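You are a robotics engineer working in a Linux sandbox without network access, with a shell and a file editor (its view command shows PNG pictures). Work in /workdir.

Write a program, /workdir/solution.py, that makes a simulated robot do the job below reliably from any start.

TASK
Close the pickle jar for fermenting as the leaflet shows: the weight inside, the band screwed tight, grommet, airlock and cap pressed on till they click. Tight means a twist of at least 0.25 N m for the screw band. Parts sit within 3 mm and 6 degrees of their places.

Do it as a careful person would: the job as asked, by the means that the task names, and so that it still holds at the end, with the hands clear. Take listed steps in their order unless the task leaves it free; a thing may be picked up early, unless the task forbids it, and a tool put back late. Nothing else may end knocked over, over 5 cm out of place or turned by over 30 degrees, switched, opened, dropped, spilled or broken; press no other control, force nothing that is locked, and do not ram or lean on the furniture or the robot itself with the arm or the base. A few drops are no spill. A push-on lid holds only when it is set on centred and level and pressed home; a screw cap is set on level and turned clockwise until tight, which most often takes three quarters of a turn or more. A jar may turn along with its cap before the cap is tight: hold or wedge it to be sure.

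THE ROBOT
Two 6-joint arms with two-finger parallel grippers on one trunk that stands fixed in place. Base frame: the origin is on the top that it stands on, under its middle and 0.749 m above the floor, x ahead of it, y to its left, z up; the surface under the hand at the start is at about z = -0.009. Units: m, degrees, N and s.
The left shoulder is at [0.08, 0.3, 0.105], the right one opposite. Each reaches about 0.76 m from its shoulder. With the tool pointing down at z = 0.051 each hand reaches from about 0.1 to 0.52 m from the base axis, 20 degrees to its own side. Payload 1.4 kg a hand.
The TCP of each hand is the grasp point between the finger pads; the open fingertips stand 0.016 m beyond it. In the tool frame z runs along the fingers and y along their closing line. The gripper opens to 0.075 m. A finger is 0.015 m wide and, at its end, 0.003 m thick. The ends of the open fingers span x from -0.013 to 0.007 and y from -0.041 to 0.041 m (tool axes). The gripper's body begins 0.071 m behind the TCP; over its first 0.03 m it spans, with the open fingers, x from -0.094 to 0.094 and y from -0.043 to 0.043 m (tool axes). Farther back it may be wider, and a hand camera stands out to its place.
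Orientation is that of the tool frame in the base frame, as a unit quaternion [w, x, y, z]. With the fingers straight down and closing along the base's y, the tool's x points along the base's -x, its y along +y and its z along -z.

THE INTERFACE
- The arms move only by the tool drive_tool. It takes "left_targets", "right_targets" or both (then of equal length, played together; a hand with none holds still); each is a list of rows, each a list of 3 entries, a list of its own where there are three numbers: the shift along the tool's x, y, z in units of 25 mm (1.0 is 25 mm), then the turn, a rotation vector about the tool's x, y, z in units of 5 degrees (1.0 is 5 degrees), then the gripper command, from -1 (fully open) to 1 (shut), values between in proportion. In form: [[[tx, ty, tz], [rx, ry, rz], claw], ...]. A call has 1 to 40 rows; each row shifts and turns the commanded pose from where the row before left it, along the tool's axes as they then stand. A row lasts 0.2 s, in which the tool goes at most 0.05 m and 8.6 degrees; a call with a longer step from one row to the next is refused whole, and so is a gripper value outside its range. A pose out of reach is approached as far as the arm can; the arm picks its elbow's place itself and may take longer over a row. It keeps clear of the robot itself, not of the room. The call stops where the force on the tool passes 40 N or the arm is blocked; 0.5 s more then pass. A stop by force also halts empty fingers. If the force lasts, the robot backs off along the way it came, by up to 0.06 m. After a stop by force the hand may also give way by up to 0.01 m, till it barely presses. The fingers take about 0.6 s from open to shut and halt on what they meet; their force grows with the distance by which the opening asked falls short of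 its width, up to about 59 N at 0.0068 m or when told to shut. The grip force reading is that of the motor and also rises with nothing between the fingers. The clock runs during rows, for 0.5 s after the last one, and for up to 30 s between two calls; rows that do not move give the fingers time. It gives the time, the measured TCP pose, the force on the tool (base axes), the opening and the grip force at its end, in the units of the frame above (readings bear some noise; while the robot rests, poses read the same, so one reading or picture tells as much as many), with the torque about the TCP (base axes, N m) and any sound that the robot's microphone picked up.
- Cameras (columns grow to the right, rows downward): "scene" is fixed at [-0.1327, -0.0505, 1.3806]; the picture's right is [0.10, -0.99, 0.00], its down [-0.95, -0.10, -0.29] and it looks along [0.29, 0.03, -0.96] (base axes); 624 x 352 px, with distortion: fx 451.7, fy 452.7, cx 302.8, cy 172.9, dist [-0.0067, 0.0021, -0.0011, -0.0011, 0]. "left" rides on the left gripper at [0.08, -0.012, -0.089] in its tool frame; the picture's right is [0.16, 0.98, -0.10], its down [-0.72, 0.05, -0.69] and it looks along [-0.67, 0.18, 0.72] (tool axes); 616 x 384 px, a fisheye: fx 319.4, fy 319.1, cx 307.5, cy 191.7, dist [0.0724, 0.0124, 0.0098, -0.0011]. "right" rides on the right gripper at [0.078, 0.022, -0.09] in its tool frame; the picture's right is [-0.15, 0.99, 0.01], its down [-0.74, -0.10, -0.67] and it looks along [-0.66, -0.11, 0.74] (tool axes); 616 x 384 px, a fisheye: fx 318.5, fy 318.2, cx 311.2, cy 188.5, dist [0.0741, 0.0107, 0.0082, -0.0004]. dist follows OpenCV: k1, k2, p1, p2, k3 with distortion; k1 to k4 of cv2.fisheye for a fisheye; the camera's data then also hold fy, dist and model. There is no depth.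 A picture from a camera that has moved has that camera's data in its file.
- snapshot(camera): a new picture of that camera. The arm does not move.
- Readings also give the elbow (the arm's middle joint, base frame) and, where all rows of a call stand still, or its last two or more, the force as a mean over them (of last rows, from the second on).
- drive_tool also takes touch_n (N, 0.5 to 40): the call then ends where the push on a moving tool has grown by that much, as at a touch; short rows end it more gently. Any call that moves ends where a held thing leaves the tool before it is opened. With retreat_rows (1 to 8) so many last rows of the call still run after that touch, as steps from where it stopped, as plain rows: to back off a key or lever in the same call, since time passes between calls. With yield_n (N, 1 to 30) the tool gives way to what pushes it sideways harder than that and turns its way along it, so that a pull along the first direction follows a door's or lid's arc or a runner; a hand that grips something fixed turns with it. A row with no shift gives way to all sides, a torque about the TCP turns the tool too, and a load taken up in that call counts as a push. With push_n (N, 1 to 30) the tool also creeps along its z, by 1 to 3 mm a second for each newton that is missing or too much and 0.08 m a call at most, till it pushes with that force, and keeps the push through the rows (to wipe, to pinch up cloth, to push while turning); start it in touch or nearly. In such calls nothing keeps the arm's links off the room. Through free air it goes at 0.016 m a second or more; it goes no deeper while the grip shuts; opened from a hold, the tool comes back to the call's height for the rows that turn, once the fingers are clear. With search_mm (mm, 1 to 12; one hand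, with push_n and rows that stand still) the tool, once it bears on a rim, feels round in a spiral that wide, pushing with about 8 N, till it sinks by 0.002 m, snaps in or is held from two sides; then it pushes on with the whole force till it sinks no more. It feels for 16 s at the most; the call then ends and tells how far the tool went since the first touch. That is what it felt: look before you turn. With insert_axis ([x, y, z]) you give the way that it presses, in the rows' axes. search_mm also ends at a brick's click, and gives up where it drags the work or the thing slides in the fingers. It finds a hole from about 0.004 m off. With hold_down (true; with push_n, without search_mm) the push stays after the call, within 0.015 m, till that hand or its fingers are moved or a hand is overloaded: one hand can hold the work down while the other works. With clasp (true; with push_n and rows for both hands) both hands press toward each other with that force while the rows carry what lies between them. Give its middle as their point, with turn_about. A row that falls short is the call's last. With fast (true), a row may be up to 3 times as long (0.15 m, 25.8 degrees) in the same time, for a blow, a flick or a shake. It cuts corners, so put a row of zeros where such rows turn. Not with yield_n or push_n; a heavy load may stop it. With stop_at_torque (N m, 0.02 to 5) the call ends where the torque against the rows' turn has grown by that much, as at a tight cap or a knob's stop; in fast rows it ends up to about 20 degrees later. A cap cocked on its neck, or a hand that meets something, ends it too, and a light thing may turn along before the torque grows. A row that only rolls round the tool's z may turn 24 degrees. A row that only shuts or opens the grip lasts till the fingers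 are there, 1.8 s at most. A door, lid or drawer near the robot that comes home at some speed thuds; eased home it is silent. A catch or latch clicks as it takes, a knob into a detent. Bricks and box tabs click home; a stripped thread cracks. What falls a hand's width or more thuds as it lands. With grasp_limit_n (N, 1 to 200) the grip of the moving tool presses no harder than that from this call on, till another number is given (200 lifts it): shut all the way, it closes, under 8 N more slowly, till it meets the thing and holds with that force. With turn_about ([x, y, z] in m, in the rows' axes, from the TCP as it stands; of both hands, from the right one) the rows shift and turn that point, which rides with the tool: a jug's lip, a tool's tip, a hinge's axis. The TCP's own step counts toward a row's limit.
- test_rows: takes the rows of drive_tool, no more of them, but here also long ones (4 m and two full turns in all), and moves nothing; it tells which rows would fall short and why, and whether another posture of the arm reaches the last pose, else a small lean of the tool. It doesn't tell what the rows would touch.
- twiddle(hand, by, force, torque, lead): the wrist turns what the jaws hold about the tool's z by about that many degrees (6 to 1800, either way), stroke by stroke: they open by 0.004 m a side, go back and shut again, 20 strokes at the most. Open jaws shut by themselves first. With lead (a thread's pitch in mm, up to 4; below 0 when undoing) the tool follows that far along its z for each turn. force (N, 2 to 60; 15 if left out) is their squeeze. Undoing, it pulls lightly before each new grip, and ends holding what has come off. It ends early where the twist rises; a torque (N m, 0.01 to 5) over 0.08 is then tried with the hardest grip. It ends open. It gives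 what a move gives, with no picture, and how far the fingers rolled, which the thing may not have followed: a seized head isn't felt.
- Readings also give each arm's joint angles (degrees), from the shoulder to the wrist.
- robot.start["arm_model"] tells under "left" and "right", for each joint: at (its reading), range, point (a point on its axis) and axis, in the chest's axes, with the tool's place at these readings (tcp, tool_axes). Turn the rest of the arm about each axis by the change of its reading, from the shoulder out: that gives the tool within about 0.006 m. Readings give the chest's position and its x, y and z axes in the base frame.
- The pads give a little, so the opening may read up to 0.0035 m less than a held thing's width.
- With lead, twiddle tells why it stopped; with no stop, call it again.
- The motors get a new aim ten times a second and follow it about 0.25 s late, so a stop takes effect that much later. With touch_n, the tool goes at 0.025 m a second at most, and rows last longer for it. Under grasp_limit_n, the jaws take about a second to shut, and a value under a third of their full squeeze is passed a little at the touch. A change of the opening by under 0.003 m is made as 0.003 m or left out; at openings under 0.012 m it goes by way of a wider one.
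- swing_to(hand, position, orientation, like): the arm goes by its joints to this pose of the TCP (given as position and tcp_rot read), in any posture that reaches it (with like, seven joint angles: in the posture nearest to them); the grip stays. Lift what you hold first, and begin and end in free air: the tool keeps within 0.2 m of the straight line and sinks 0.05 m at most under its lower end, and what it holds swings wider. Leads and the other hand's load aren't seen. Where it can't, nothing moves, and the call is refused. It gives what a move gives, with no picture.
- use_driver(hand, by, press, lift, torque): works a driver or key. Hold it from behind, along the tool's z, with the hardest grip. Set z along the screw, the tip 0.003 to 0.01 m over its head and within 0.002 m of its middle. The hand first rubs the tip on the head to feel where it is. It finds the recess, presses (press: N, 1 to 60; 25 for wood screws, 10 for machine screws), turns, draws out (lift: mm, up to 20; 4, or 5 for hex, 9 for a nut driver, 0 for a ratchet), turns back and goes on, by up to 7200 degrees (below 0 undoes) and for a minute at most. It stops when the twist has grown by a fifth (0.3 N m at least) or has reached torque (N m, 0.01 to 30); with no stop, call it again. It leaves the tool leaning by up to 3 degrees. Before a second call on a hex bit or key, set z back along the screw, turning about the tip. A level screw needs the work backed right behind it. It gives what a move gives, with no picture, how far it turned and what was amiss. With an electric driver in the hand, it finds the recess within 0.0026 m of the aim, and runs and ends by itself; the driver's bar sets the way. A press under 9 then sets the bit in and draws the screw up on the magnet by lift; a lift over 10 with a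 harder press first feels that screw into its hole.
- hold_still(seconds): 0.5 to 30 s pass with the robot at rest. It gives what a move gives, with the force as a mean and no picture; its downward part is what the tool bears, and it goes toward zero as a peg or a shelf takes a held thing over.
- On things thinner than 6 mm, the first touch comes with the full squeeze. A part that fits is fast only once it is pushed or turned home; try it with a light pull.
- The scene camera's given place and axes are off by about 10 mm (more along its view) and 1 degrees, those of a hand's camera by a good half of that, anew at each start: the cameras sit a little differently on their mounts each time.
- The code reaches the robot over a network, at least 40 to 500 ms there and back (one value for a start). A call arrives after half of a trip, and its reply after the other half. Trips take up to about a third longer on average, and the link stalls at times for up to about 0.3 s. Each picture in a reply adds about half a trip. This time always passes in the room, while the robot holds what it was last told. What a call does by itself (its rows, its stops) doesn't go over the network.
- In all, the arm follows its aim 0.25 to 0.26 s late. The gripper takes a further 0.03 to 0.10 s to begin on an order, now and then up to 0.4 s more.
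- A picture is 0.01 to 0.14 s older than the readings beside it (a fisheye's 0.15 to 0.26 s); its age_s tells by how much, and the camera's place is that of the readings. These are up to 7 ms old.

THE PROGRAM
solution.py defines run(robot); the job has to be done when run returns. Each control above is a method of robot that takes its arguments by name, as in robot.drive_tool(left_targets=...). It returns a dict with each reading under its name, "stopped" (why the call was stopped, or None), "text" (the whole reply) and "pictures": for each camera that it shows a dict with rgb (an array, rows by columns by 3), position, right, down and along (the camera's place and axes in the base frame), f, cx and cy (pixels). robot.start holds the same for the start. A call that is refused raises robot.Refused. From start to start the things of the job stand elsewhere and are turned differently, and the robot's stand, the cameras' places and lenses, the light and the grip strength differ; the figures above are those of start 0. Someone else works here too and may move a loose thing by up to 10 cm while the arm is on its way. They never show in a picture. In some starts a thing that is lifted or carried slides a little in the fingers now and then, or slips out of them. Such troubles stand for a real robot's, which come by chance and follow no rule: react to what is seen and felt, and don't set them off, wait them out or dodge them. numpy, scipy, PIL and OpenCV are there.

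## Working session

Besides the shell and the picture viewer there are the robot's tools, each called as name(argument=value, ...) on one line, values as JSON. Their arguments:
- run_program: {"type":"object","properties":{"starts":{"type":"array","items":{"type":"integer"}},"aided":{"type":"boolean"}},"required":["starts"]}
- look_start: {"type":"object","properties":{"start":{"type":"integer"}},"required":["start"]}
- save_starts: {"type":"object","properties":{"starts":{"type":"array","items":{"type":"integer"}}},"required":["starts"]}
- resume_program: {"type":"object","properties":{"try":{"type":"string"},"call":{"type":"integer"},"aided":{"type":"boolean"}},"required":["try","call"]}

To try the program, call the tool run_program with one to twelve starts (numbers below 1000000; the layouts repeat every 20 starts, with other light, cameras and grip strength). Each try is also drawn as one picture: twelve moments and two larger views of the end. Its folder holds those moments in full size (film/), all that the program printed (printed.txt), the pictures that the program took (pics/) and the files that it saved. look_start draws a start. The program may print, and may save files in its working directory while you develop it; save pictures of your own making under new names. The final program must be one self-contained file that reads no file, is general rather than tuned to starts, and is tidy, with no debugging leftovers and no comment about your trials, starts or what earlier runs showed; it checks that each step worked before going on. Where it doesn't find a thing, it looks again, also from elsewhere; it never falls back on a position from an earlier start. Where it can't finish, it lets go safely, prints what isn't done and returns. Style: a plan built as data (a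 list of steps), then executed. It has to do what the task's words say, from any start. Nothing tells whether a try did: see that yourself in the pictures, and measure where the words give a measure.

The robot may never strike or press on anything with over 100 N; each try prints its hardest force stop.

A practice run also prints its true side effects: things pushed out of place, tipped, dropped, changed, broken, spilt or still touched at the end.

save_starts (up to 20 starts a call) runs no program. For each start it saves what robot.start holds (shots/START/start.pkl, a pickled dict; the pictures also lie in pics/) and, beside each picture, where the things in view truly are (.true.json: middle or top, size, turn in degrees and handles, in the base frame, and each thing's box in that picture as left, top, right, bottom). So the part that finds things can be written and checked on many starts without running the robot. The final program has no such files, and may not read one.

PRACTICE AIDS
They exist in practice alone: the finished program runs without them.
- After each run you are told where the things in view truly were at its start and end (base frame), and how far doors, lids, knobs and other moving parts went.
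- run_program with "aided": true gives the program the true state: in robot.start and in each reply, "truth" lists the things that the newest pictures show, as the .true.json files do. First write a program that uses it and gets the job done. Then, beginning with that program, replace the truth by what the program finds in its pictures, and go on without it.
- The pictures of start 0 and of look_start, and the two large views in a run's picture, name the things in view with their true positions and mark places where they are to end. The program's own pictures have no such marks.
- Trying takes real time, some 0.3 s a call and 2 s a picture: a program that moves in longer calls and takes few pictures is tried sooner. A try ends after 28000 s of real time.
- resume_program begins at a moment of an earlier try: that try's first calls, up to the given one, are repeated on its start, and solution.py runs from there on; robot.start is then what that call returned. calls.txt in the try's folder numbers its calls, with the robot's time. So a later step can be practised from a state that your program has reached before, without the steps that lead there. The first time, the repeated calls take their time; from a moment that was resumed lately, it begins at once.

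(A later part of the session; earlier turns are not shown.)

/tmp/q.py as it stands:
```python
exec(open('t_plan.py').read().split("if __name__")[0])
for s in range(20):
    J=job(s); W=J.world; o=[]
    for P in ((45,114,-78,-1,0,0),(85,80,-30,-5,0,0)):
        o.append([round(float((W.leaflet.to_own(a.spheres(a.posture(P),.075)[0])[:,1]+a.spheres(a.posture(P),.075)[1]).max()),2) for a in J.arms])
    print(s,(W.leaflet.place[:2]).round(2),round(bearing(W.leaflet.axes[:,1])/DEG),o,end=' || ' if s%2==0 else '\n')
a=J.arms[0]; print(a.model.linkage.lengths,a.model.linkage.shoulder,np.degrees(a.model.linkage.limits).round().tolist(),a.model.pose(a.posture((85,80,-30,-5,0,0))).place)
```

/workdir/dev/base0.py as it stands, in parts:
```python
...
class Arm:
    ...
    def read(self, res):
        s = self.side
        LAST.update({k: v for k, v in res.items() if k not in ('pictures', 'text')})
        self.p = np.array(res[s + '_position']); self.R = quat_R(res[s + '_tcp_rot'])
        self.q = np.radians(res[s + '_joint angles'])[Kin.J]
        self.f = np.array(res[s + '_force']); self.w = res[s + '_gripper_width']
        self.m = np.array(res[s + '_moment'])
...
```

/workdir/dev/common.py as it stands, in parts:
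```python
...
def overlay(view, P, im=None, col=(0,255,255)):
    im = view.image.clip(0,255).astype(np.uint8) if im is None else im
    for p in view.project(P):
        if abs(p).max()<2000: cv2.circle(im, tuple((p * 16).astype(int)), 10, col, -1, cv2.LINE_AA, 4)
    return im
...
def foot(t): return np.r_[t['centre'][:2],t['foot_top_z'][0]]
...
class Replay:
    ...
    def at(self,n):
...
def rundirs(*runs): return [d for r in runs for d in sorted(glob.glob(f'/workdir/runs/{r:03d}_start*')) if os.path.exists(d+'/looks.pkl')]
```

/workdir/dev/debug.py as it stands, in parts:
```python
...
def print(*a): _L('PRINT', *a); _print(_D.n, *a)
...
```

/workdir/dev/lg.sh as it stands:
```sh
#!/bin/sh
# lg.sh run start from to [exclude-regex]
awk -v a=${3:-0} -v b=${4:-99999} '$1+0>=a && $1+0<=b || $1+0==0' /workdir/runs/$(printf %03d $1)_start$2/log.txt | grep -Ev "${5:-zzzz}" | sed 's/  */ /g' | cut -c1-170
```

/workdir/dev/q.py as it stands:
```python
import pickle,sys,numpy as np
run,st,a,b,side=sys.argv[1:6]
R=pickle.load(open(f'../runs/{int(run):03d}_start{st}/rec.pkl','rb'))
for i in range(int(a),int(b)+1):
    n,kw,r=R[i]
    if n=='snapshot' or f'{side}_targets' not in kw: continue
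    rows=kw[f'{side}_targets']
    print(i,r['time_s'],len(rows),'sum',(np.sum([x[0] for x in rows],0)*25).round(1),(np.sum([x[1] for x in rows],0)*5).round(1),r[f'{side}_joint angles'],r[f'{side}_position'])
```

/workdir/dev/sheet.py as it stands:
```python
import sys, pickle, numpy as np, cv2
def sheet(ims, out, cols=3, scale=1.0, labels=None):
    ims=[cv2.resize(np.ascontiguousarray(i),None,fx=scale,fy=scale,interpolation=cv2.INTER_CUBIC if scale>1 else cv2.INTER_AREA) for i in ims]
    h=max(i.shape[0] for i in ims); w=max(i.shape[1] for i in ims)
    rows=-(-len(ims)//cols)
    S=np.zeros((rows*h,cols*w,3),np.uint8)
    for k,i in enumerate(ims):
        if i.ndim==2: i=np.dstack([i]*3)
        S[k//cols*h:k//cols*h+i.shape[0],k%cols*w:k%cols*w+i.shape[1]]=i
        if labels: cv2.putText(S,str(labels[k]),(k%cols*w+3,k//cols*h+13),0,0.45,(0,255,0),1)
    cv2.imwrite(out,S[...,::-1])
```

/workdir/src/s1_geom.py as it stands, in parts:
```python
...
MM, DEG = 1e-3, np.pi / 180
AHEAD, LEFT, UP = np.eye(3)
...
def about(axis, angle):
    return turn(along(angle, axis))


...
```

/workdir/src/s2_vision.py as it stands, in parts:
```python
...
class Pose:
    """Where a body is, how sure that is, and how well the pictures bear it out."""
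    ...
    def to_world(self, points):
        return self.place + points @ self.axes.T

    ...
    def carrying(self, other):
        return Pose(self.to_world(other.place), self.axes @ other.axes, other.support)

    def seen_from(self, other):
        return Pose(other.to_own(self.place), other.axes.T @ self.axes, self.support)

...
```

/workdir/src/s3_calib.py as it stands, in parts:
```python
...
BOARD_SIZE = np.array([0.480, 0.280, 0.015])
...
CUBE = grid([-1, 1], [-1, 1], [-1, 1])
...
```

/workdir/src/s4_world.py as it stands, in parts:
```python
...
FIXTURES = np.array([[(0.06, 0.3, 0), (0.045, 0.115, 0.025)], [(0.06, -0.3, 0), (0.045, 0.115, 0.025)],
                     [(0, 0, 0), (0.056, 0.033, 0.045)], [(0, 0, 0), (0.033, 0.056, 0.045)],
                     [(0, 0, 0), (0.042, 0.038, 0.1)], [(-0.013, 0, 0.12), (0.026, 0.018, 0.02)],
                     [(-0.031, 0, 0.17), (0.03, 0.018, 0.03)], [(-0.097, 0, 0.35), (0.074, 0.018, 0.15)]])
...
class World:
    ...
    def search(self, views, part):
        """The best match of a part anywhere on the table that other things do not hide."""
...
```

```bash
cd /workdir/dev && cat > pic.py <<'EOF'
exec(open('common.py').read())
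# pic.py run:start:call ... : full pictures with fixtures and board drawn
I=[]
for a in sys.argv[1:]:
    r,s,n=a.split(':'); R=Replay(int(r),s); v=R.at(int(n)); W=R.job.world; im=None
    def box(m,h):
        C=m+h*CUBE; return np.vstack([np.linspace(C[i],C[j],25) for i in range(8) for j in range(i) if (CUBE[i]!=CUBE[j]).sum()==1])
    if W:
        im=overlay(v,W.board.to_world(box(-BOARD_SIZE*UP/2,BOARD_SIZE/2)),im,(0,255,0))
        for m,h in FIXTURES: im=overlay(v,box(m,h),im,(255,0,0))
    I.append((v.image.astype(np.uint8) if im is None else im)[::-1,::-1])
while len(I)%2: I.append(0*I[0])
cv2.imwrite('/workdir/v/a.png',np.vstack([np.hstack([cv2.resize(x,(770,480)) for x in I[i:i+2]]) for i in range(0,len(I),2)])[...,::-1])
EOF
python pic.py 20:53:157 20:53:177 20:44:401 20:44:438
```

```text
(no output)
```

View /workdir/v/a.png

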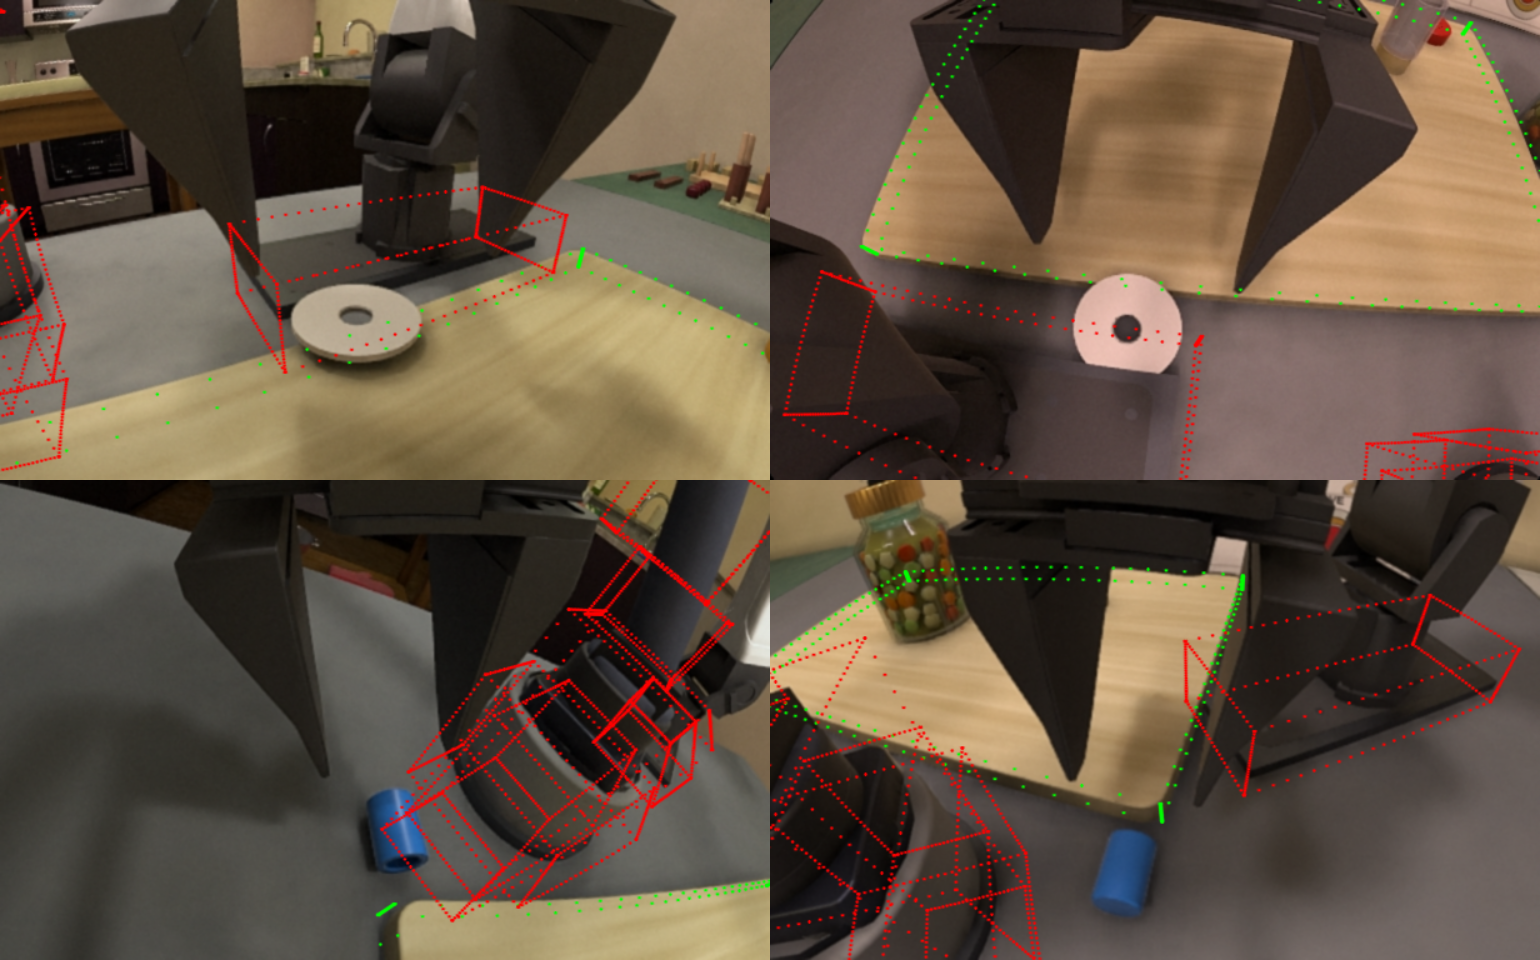

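```bash
cd /workdir/dev && ./lg.sh 20 35 141 153 'blend|lower \(|twist|sight' | cut -c1-130; ./lg.sh 20 50 98 134 'blend|lower \(|twist|sight| n[0-9][0-9] ' | cut -c1-130 | grep -v "w0.0 T" ; ./lg.sh 20 45 143 156 'blend|lower \(|twist|sight' | cut -c1-130; grep -h "! drive" ../runs/0{19,20}*/log.txt | grep -i "left the" | cut -c1-200
```

```text
 0 === look over the table t=0.0
 141 l n3 (392 256 21) e(-1.4 0.9 1.2) F(-3 -0 0) Mz0.03 w74.8 T(427 219 -3) t0
 142 l n3 (393 255 19) e(-1.5 1.0 1.1) F(0 -0 1) Mz0.04 w74.8 T(427 219 -3) t0
 143 l n3 (394 255 17) e(-0.6 1.0 1.7) F(-1 -0 1) Mz-0.01 w74.8 T(427 219 -3) t0
 144 l n3 (394 255 16) e(-0.0 1.5 2.1) F(0 -0 2) Mz0.02 w74.8 T(427 219 -3) t0
 145 l n3 (393 255 14) e(-0.4 1.7 1.8) F(0 -0 1) Mz0.00 w74.8 T(427 219 -3) t0
 146 l n3 (393 255 12) e(0.0 2.1 2.1) F(-0 -0 2) Mz0.01 w74.8 T(427 219 -3) t0
 147 l n3 (392 255 9) e(-1.0 2.2 1.5) F(1 -0 1) Mz0.05 w74.8 T(427 219 -3) t0
 148 l n3 (392 254 9) e(-1.5 1.6 2.8) F(-2 0 6) Mz0.04 w74.8 T(427 219 -3) t0
 148 LOWERED -1.6 
 148 weigh -9.7 -> (396.0 254.5 -9.7)
 149 l n4 (395 254 13) e(0.5 1.3 0.3) F(-2 0 -1) Mz0.01 w74.8 T(427 219 -3) t0
 150 l n3 (395 255 12) e(1.4 1.2 -0.6) F(3 -0 -0) Mz0.06 w74.8 T(427 219 -3) t0
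 151 l n3 (393 254 13) e(0.3 0.5 -0.9) F(2 0 -1) Mz-0.05 w74.8 T(427 219 -3) t0
 152 l n3 (393 255 13) e(0.0 0.5 -1.1) F(-1 0 -2) Mz0.00 w74.8 T(427 219 -3) t0
 153 l n2 (394 255 13) e(0.3 0.8 -0.9) F(-1 0 -2) Mz0.03 w0.0 T(427 219 -3) t0
 153 PRINT Setback: the fingers did not close on the vented lid.
 153 recover
 0 === look over the table t=0.0
 98 r n4 (135 166 38) e(1.5 0.6 0.5) F(-1 -3 -1) Mz0.02 w24.2 T(167 169 19) t0
 99 r n3 (134 166 38) e(1.4 0.8 0.2) F(1 5 1) Mz0.02 w24.2 T(167 169 19) t0
 100 r n2 (134 165 39) e(1.0 0.6 1.8) F(1 3 2) Mz0.02 w6.8 T(165 171 19) t0
 101 r n6 (133 167 54) e(0.9 1.7 1.0) F(-0 -4 -1) Mz0.01 w6.8 T(164 172 33) t0
 102 ! drive_tool {'stopped': 'stopped in row 4 (right hand): the held thing left the tool; the commanded pose is now the measured
 102 PRINT Setback: the sealing ring slipped out of the fingers.
 102 recover
 102 present
 102 find
 105 note sealing ring False s0.27 (154 174 21) t0.3 T(162 173 19) t0
 119 note sealing ring True s0.49 (154 174 21) t0.3 T(162 173 19) t0
 119 take
 119 grip left cost 2.7 q(-60 114 -128 28 4 -30) pitch 12
 119 grip right cost 4.0 q(77 46 -46 2 16 -87) pitch 14
 121 note sealing ring True s0.81 (156 173 19) t0.6 T(162 173 19) t0
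 121 weigh 15.0 -> (155.7 172.8 15.2)
 121 grip left cost 4.0 q(-61 116 -129 30 5 -31) pitch 14
 122 l n6 (142 151 50) e(1.9 -3.1 5.1) F(1 -1 1) Mz-0.03 w23.9 T(204 137 19) t0
 123 l n3 (141 154 46) e(2.3 -3.1 5.0) F(1 -1 2) Mz-0.01 w23.9 T(204 137 19) t0
 124 l n3 (142 153 44) e(1.7 -3.5 4.9) F(-0 1 1) Mz-0.01 w23.9 T(204 137 19) t0
 125 l n3 (142 153 43) e(2.1 -3.6 5.2) F(0 -2 1) Mz0.06 w23.9 T(204 137 19) t0
 126 l n3 (141 154 41) e(1.3 -2.8 4.9) F(1 -1 1) Mz0.02 w23.9 T(204 137 19) t0
 127 l n3 (142 154 39) e(1.9 -2.5 5.3) F(-0 0 1) Mz0.01 w23.9 T(204 137 19) t0
 128 l n3 (141 154 37) e(1.7 -2.2 5.0) F(0 -1 1) Mz0.02 w23.9 T(204 137 19) t0
 129 l n3 (141 154 35) e(1.5 -1.8 5.0) F(-0 0 2) Mz0.00 w23.9 T(204 137 19) t0
 130 l n3 (142 154 33) e(1.8 -2.1 5.7) F(-2 2 8) Mz0.03 w23.9 T(204 137 19) t0
 130 LOWERED -0.0 
 130 weigh 15.2 -> (155.8 172.8 15.2)
 131 l n4 (142 152 37) e(2.1 -3.9 3.8) F(0 0 -2) Mz-0.02 w23.9 T(204 137 19) t0
 132 l n3 (142 153 38) e(2.3 -4.3 4.7) F(0 1 -1) Mz-0.01 w23.9 T(204 137 19) t0
 133 l n3 (142 154 37) e(2.6 -3.6 5.0) F(0 -1 2) Mz0.02 w23.9 T(204 137 19) t0
 134 PRINT Setback: the fingers did not close on the sealing ring.
 134 recover
 0 === look over the table t=0.0
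 143 r n19 (221 -455 271) e(2.1 0.2 1.1) F(-0 0 -1) Mz0.02 w75.0 T(208 269 7) t28
 144 l n24 (205 301 60) e(-1.7 0.5 -1.5) F(-1 0 1) Mz-0.04 w74.7 T(208 269 7) t28
 145 note vented lid True s0.67 (206 269 8) t27.0 T(208 269 7) t28
 145 grip left cost 4.8 q(27 86 -125 18 -27 -14) pitch 10
 146 l n5 (208 283 30) e(0.3 -0.5 -0.9) F(-1 -0 1) Mz0.01 w74.7 T(208 269 7) t28
 147 l n5 (208 281 25) e(1.6 2.1 1.1) F(3 8 9) Mz-0.21 w74.6 T(208 269 7) t28
 148 l n3 (206 280 25) e(0.6 2.7 1.4) F(6 10 14) Mz-0.37 w74.4 T(208 269 7) t28
 149 l n3 (206 280 25) e(0.5 3.4 1.8) F(3 10 14) Mz-0.29 w74.5 T(208 269 7) t28
 150 l n3 (206 279 24) e(0.2 3.4 1.7) F(6 15 19) Mz-0.39 w74.4 T(208 269 7) t28
 151 l n2 (204 276 22) e(-1.7 0.6 -0.2) F(1 6 6) Mz0.05 w52.3 T(207 270 7) t27
 152 l n5 (203 275 32) e(-0.4 2.4 -2.2) F(0 1 -2) Mz-0.01 w52.3 T(206 269 17) t27
 153 l n4 (203 275 48) e(-0.6 1.8 -1.9) F(-0 1 -2) Mz-0.04 w52.3 T(206 268 33) t27
 154 hold vented lid (-2.9 -0.2 -3.1) ax(10.1 0.4)
 154 set_down
 155 ! drive_tool {'stopped': 'stopped in row 14 (left hand): the held thing left the tool; the commanded pose is now the measured
 155 PRINT Setback: the vented lid slipped out of the fingers.
 155 recover
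 156 l n2 (410 190 56) e(-0.1 0.0 0.0) F(-0 -0 -0) Mz0.02 w28.6 T(376 230 15) t0
 156 present
 156 find
 325   ! drive_tool {'stopped': 'stopped in row 9 (right hand): the held thing left the tool; the commanded pose is now the measured one', 'heard': 'thud'}
 155     ! drive_tool {'stopped': 'stopped in row 14 (left hand): the held thing left the tool; the commanded pose is now the measured one'}
 102    ! drive_tool {'stopped': 'stopped in row 4 (right hand): the held thing left the tool; the commanded pose is now the measured one'}
```

```bash
cd /workdir && sed -n 164,170p runs/020_start53/calls.txt | cut -c1-200; cat > solution.py <<'EOF'
def run(robot):
    def show(r):
        t=[x for x in r.get('truth',[]) if x['name']=='vented lid']
        print(r['right_position'],r['right_gripper_width'],t and (t[0]['centre'],t[0]['tilt']))
    robot.snapshot(camera='right')
    for w in (0.064,0.058,0.054,0.050,0.044):
        r=robot.drive_tool(right_targets=[[[0,0,0],[0,0,0],1-2*w/0.075]]*2); show(r)
        robot.snapshot(camera='right')
EOF
```

```text
164 318.2 s drive_tool
165 319.6 s drive_tool
166 320.8 s drive_tool
167 322.0 s drive_tool
168 326.0 s drive_tool
169 327.6 s drive_tool
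170 329.5 s drive_tool
```

resume_program(try="020_start53", call=167, aided=true)

```text
start 53: the program ran to its end; ended at 329 s after 11 calls; force stops 0; side effects: pickle lid is still touched; picture: runs/021_start53/film.png
truly, at the start (base frame, m): pickle jar middle [0.285, 0.157, 0.069], turned -104.0 degrees; glass weight middle [0.2, 0.036, 0.019], turned -171.0 degrees; sealing ring middle [0.368, 0.146, 0.011], turned -179.0 degrees; vented lid middle [0.147, 0.208, 0.012], turned -129.0 degrees; airlock float middle [0.2, -0.115, 0.007], turned 45.0 degrees; screw band middle [0.314, 0.378, 0.017], turned 154.0 degrees; grommet middle [0.38, 0.284, 0.014], turned 178.0 degrees; airlock middle [0.333, 0.045, 0.041], turned -90.0 degrees; airlock cap middle [0.391, -0.01, 0.013], turned 144.0 degrees; pickling board middle [0.282, 0.165, 0.008], turned -90.0 degrees; pickling leaflet middle [0.565, -0.044, 0.125], turned -88.0 degrees; vinegar cruet middle [0.208, -0.631, 0.064], turned -87.0 degrees; cruet stand middle [0.326, -0.684, 0.007], turned -87.0 degrees
truly, at the end (base frame, m): pickle jar middle [0.293, -0.125, 0.054], turned -135.0 degrees; glass weight middle [0.294, -0.124, 0.102], turned 161.0 degrees; sealing ring middle [0.293, -0.125, 0.115], turned 158.0 degrees; vented lid middle [0.144, 0.209, 0.012], turned -138.0 degrees; airlock float middle [0.2, -0.115, 0.007], turned 45.0 degrees; screw band middle [0.314, 0.378, 0.017], turned 154.0 degrees; grommet middle [0.38, 0.284, 0.014], turned 178.0 degrees; airlock middle [0.333, 0.045, 0.041], turned -90.0 degrees; airlock cap middle [0.391, -0.01, 0.013], turned 144.0 degrees; pickling board middle [0.282, 0.165, 0.008], turned -90.0 degrees;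 end cap middle [0.109, 0.941, 0.003], turned -87.0 degrees
[0.1345, 0.2321, 0.0412] 0.0638 ([0.147, 0.208, 0.012], 0)
[0.1347, 0.2323, 0.0437] 0.0581 ([0.147, 0.208, 0.012], 0)
[0.1347, 0.2324, 0.0438] 0.054 ([0.147, 0.208, 0.012], 0)
[0.1348, 0.2321, 0.0432] 0.0517 ([0.144, 0.209, 0.012], 0)
[0.1348, 0.2321, 0.0432] 0.0517 ([0.144, 0.209, 0.012], 0)
```

```bash
cd /workdir && python - <<'EOF'
import cv2,glob,numpy as np
F=sorted(glob.glob('runs/021_start53/pics/*right.png')); print(F)
I=[cv2.resize(cv2.imread(f)[::-1,::-1][110:270,200:440],None,fx=2.1,fy=2.1,interpolation=cv2.INTER_CUBIC) for f in F[-6:]]
cv2.imwrite('v/a.png',np.vstack([np.hstack(I[:3]),np.hstack(I[3:])]))
EOF
cd dev; python q.py 20 53 158 168 right
```

```text
['runs/021_start53/pics/197_right.png', 'runs/021_start53/pics/199_right.png', 'runs/021_start53/pics/201_right.png', 'runs/021_start53/pics/204_right.png', 'runs/021_start53/pics/206_right.png', 'runs/021_start53/pics/208_right.png']
158 310.9 6 sum [-4.1  6.5 39.4] [-2.5 -0.2  1.3] [77.6, 60.0, 0.0, 32.3, 76.5, 63.2, -79.1] [0.1394, 0.2304, 0.0487]
159 312.1 3 sum [-0.3  0.4  1.6] [-0.2 -0.1  0.3] [77.7, 60.6, 0.0, 31.3, 76.8, 63.2, -78.7] [0.1383, 0.2311, 0.047]
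160 313.4 3 sum [-2.5  0.2  3.6] [ 0. -0.  0.] [78.0, 60.7, 0.0, 32.3, 76.1, 63.1, -78.5] [0.1349, 0.2313, 0.0423]
161 314.6 3 sum [ 0.5 -0.3  2. ] [ 0. -0.  0.] [78.1, 61.0, 0.0, 31.9, 75.9, 63.1, -78.3] [0.1348, 0.233, 0.042]
162 315.8 3 sum [0.9 0.1 1.8] [ 0. -0.  0.] [78.1, 60.9, 0.0, 33.0, 75.3, 63.1, -78.3] [0.1344, 0.2317, 0.0375]
163 317.0 3 sum [ 1.  -0.1  1.8] [-0.   0.1  0. ] [78.1, 60.9, 0.0, 33.0, 75.1, 63.1, -78.3] [0.1345, 0.2326, 0.0374]
164 318.2 3 sum [0.7 0.1 1.8] [ 0.  -0.1 -0. ] [78.2, 60.8, 0.0, 33.5, 74.6, 63.1, -78.2] [0.1338, 0.2331, 0.0363]
165 319.6 4 sum [-1.2 -0.2 -4.1] [-0.  0. -0.] [78.2, 60.7, 0.0, 32.6, 75.2, 63.1, -78.3] [0.1343, 0.2337, 0.041]
166 320.8 3 sum [ 0.8  1.1 -0.9] [-0.  0.  0.] [78.0, 60.4, 0.0, 33.8, 75.0, 63.1, -78.3] [0.1348, 0.2306, 0.0375]
167 322.0 3 sum [-1.6 -1.3 -2.5] [ 0.4 -0.1 -0.3] [78.1, 59.3, 0.0, 35.4, 73.8, 63.2, -78.3] [0.1345, 0.2313, 0.0411]
168 326.0 2 sum [0. 0. 0.] [0. 0. 0.] [78.0, 59.7, 0.0, 33.7, 74.7, 62.9, -78.3] [0.135, 0.2332, 0.0448]
```

View /workdir/v/a.png

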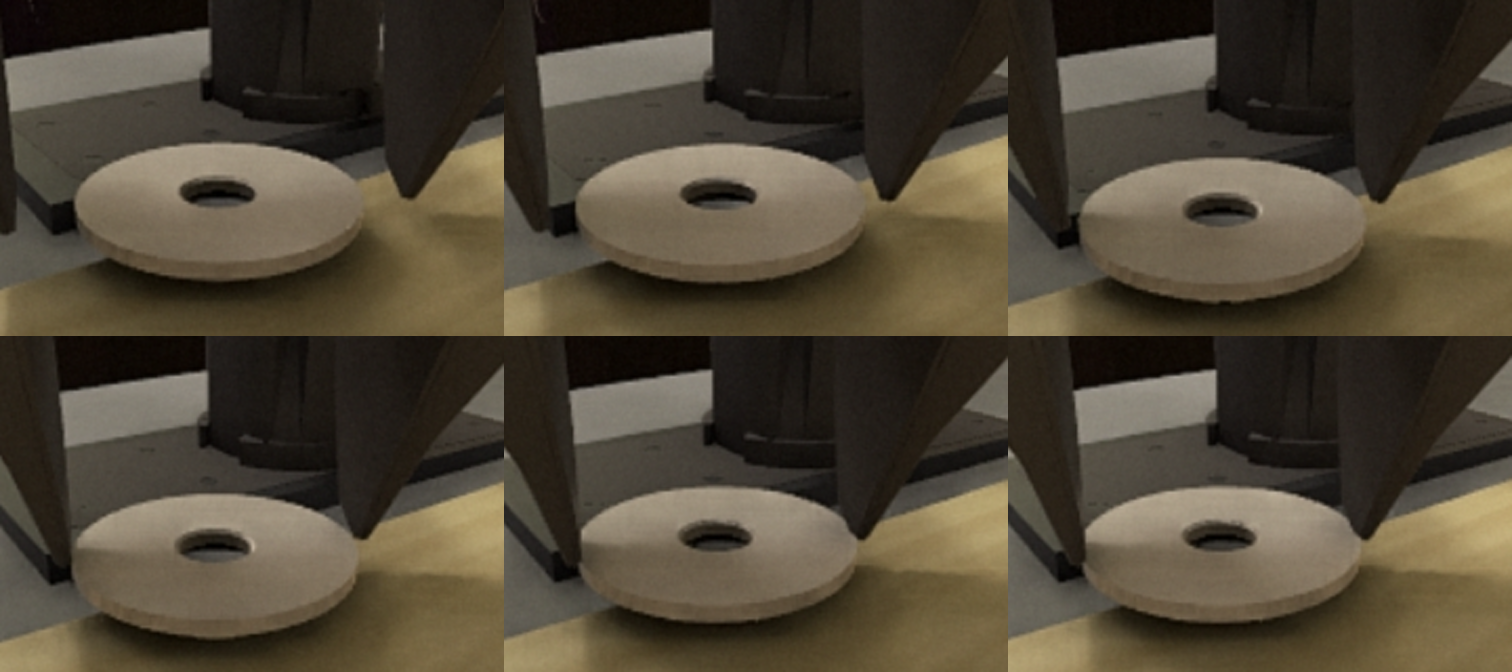

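```bash
cd /workdir/dev && cat > t_low.py <<'EOF'
import glob,re,sys,collections
D=collections.defaultdict(list)
for f in sorted(g for r in sys.argv[1:] for g in glob.glob(f'../runs/{int(r):03d}_*/log.txt')):
    hold=None; cur=None
    for l in open(f):
        m=re.search(r'hold (.*?) \((.*?)\)',l)
        if m and 'sight' not in l: hold=m[2].split()[2]
        m=re.search(r'PRESENTED (.*?) [lr] p',l)
        if m: cur=[hold]; D[m[1]].append(cur)
        m=re.search(r'LOWERED (\S+) T\(\S+ \S+ (\S+)\) t(\d+)',l)
        if m and cur is not None: cur.append(f'{float(m[1]):.0f}/{m[2]}'+(f't{m[3]}' if int(m[3])>3 else ''))
        if re.search(r'let_go|twist|Setback',l): cur=None
for k,v in D.items(): print(k,' | '.join(c[0]+':'+' '.join(c[1:] if len(c)<6 else c[1:3]+[f'..{len(c)-1}']+c[-1:]) for c in v))
EOF
python t_low.py 19 20
```

```text
glass weight -0.8:16/18t6 | 0.2:-1/1 | 0.3:0/1 | -0.7:-1/1 | -0.1:-1/-1 | -0.4:-2/1 | -0.3:-1/1 | -0.3:-1/-1 | -1.1:-2/-1 | -0.4:-0/1 | 1.0:-1/1 | 0.2:-1/-1 | -0.2:-2/3 | -1.1:-1/-1 | -0.1:-1/2 | -1.5:-1/2t4 | -0.3:-1/1 | -0.1:-1/2 | -0.2:-1/-1 | -0.2:-1/1 | -0.1:-2/-1
sealing ring 1.7:-2/0 | 0.7:-1/2 | -0.5:-1/4 | -0.2:-1/3 | 2.4:-2/2 | -0.3:-2/3 | 1.1:6/5 4/4 2/3t6 | -0.2:-1/4 | 0.7:-1/2t5 | 0.5:-2/1 | -0.3:-2/1 | -0.3:-2/0 | -0.0:0/0 | -0.5:-3/0 | -0.1:-2/0 | -0.3:-1/2 | -0.3:-3/0 | -0.4:-3/1 | 0.2:-2/3 | -0.7:3/4 2/4 ..10 -1/1 | 1.3:2/3t4 -0/0 | 0.5:-2/1
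vented lid -0.1:-1/1 | -0.1:-1/1 | -1.4:0/3 | 0.5:-0/2 | -0.7:-1/0 | -0.3:-1/1 | -3.1:2/3 | -0.4:-1/-0 | -1.2:-0/2 | -0.2:-1/1 | -1.4:-1/1 | -0.7:0/2 | -0.3:-1/1 | -0.4:-1/1 | -0.8:-0/2 | -1.1:-1/1 | -0.9:0/2 | -0.6:-1/1 | -0.3:-1/1
screw band 0.1:-0/7 | -0.4:0/7 | 0.3:-0/7 | -1.0:-0/7 | -1.4:-1/7 | -0.0:-0/7 | 0.2:-2/7 | -1.6:8/16 | -0.2:-1/7 | -0.3:-1/7 | -1.0:-1/7 | 2.3:0/7 | -1.5:-0/8 | -0.5:-1/7 | 1.2:-1/7 | 1.1:-0/7 | -0.5:-1/8 | -1.5:0/7 | 0.1:-1/7
grommet 0.0:-0/1 -4/-0 | 0.6:0/1 -2/0 | -0.3:-0/1 -3/-0 | 0.3:0/1 -3/-0 | 0.8:3/4t18 -2/-0 | -0.2:3/6t4 -4/-0 | -0.9:-1/1 -3/0 | 0.1:0/1 -2/-0 | -0.4:0/1 -2/-0 | -0.5:0/1 -2/0 | -1.4:-0/1 -3/0 | 0.8:-0/1 -3/-0 | -0.7:5/5 5/5 ..11 -4/1 | -0.1:-0/1 -3/0 | -0.7:-1/1 -3/-0 | 0.8:-0/1 -3/0 | -0.3:-2/2 -4/0 | -0.3:0/1 -3/-0 | -0.7:0/1 -2/0
airlock -0.5:0/1 -2/-0 | 0.8:0/2 -2/1 | 0.0:1/2 -2/1 | -0.1:0/2 -2/-0 | -0.8:-0/2 -2/1 | -0.7:0/2 -2/1 | -0.4:0/1 -2/-1 | -0.6:11/13 -0/1 -2/-0 | 1.0:2/2 -0/1 | -0.5:1/2 -2/1 | -0.6:-1/2 -4/1 | -0.8:1/1 -2/-0 | -0.0:-0/1 -4/1 | -1.3:0/2 -2/1 | 0.2:1/2 -2/1 | 0.4:0/2 -2/1 | -0.4:-1/2 -2/1 | -0.0:0/2 -3/1 | -2.8:0/2 -2/1
airlock float -0.8:-3/20 | 0.3:-3/20 | -1.0:-2/21 | -0.0:-3/21 | -0.2:-3/20 | -0.0:-3/20 | 0.9:-2/20 | 0.0:-2/20 | -0.2:-1/22 | -0.8:-1/22 | 0.2:-2/23 | 0.6:2/30t26 | -1.4:-3/20 | 2.2:-2/21 | -0.7:9/31 | -0.5:-2/23 | -0.7:-2/20 | 1.0:-3/21
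airlock cap 0.7:0/1 -2/0 | -0.6:0/1 -1/0 | 0.6:0/1 -13/0 ..12 -13/1t10 | -1.2:1/1 -2/0 | -0.2:1/1 -2/0 | -0.4:4/6 -17/-12t49 ..12 -16/-12t57 | -0.4:-0/1 -2/0 | -0.7:0/1 -1/0 | -0.5:1/1 -0/0 | 0.9:0/1 -1/0 | -1.1:1/1 -1/0 | -0.4:-1/1 -4/0 | 0.3:1/5t26 -18/-1t55 ..12 -18/-7t75 | 0.4:9/9t180 9/9t180 ..14 9/10t180 | 0.4:9/9t180 10/9t179 ..14 9/9t180 | 0.3:9/9t180 8/10t180 ..14 9/10t180 | 1.0:-0/1 -2/0 | -1.9:1/1 -2/0 | 0.4:-1/2 -2/1 | 4.5:-0/1 -2/0 | 1.8:0/1 -3/0
```

```bash
cd /workdir/dev && cat > t_off.py <<'EOF'
exec(open('common.py').read())
for d in rundirs(19,20):
    L=pickle.load(open(d+'/looks.pkl','rb'))[-1]; t=L['truth']['pickling board']; b=Pose(*L['world']['board'])
    G=b.carrying(Pose(np.zeros(3),np.eye(3)).seen_from(Pose(foot(t)+.015*UP,about(UP,t['yaw']*DEG))))
    print(d[-11:],((b.place-foot(t)-.015*UP)*1e3).round(),*[(L['arms'][s]['errors'][8:11]*1e3).round() for s in('left','right')],*[(L['arms'][s]['errors'][6:8]/DEG).round(1) for s in('left','right')],(L['scene'][0][:3]*1e3).round())
EOF
python t_off.py; python pic.py 20:53:15 20:53:26 20:44:403 20:44:15
```

```text
019_start26 [11. -3. -2.] [-12.   2.  -0.] [19. -2. -0.] [ 0.1 -0.7] [ 0.  -0.9] [-13.   4.   2.]
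019_start31 [ 7.  1. -1.] [ 3.  1. -0.] [ 3. -2.  0.] [-0.1 -1.2] [-0.1 -1.6] [-10.   8.  -6.]
019_start40 [-1.  3.  1.] [8. 4. 0.] [-4. -4. -1.] [-0.1 -1.1] [-0.  -1.7] [-6.  2.  8.]
019_start45 [ 2. -1. -1.] [ 4.  3. -0.] [ 8. -3. -0.] [ 0.1 -1.6] [ 0.  -1.2] [-21.  -3.   8.]
019_start47 [ 6. -1. -1.] [ 3.  2. -1.] [ 0. -2.  1.] [ 0.  -1.3] [-0.1 -1.1] [-6. -4.  1.]
019_start49 [ 4.  5. -2.] [-9. -2.  1.] [ 5.  2. -1.] [-0.4 -1. ] [-0.2 -0.8] [ 6. -3.  1.]
019_start50 [-6.  1.  0.] [10.  0. -1.] [-5. -1.  1.] [-0.1 -1.7] [ 0.  -1.8] [-9. 11. -5.]
019_start52 [ 4. -1.  1.] [14.  2. -1.] [-8. -2.  0.] [ 0.1 -1.3] [-0.1 -0.8] [-11.   2.  10.]
019_start53 [-10.   3.  -0.] [-7.  3. -0.] [ 9. -4. -0.] [ 0. -1.] [ 0.1 -1.3] [-4. 10.  6.]
019_start56 [18.  3. -3.] [3. 4. 0.] [-3. -5. -0.] [-0.3 -1. ] [-0.2 -0.2] [-0.  2. -3.]
019_start57 [-5. -2.  2.] [-5.  1.  0.] [ 8. -1. -0.] [ 0.1 -1.2] [-0.  -1.1] [-5. -1. -2.]
019_start59 [ 3. -1. -1.] [ 8.  2. -2.] [-1. -3.  0.] [ 0.1 -1.1] [-0.1 -1.1] [-12.  13.  14.]
020_start31 [ 7.  2. -1.] [3. 2. 0.] [ 2. -2. -0.] [-0.2 -1. ] [-0.1 -1.6] [-10.   9.  -7.]
020_start34 [-7. -1.  2.] [ 5. -1. -1.] [ 8.  1. -1.] [ 0.1 -1. ] [-0.  -1.6] [-22.  -4.  24.]
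020_start35 [13. -1. -1.] [-0.  1.  0.] [10. -1. -1.] [-0.1 -0.8] [ 0.1 -1.3] [-19.   3.   2.]
020_start42 [-1. -1.  0.] [ 6.  0. -0.] [ 4. -1. -0.] [ 0.  -1.3] [-0.1 -0.8] [-18.   5.   6.]
020_start43 [-7. -1.  0.] [0. 1. 0.] [ 7. -1. -0.] [-0.1 -1. ] [-0.1 -1.1] [-11.   2.  -4.]
020_start44 [-0.  3. -0.] [ 7.  0. -0.] [ 3. -1. -0.] [-0.  -0.9] [ 0.  -0.5] [-18.   9.   4.]
020_start45 [ 2. -1. -1.] [ 4.  4. -1.] [ 8. -4. -0.] [ 0.2 -1.5] [-0. -1.] [-21.  -3.   8.]
020_start47 [ 6. -1. -0.] [ 2.  2. -1.] [ 1. -2.  1.] [ 0.1 -1.5] [-0. -1.] [-6. -5.  2.]
020_start48 [-5. -3.  5.] [ 4.  0. -2.] [ 2. -0.  1.] [-0.  -2.7] [-0.2 -1.2] [-10.  -2.  12.]
020_start50 [-6.  1.  0.] [ 9.  0. -1.] [-4. -1.  1.] [-0.1 -1.8] [ 0.1 -1.8] [-9. 11. -5.]
020_start53 [-10.   3.   0.] [-7.  3. -0.] [10. -3. -0.] [-0.  -1.1] [ 0.1 -1.2] [-4. 10.  7.]
020_start56 [18.  3. -3.] [3. 4. 0.] [-4. -5. -0.] [-0.2 -1.1] [-0.2 -0.2] [-0.  2. -3.]
```

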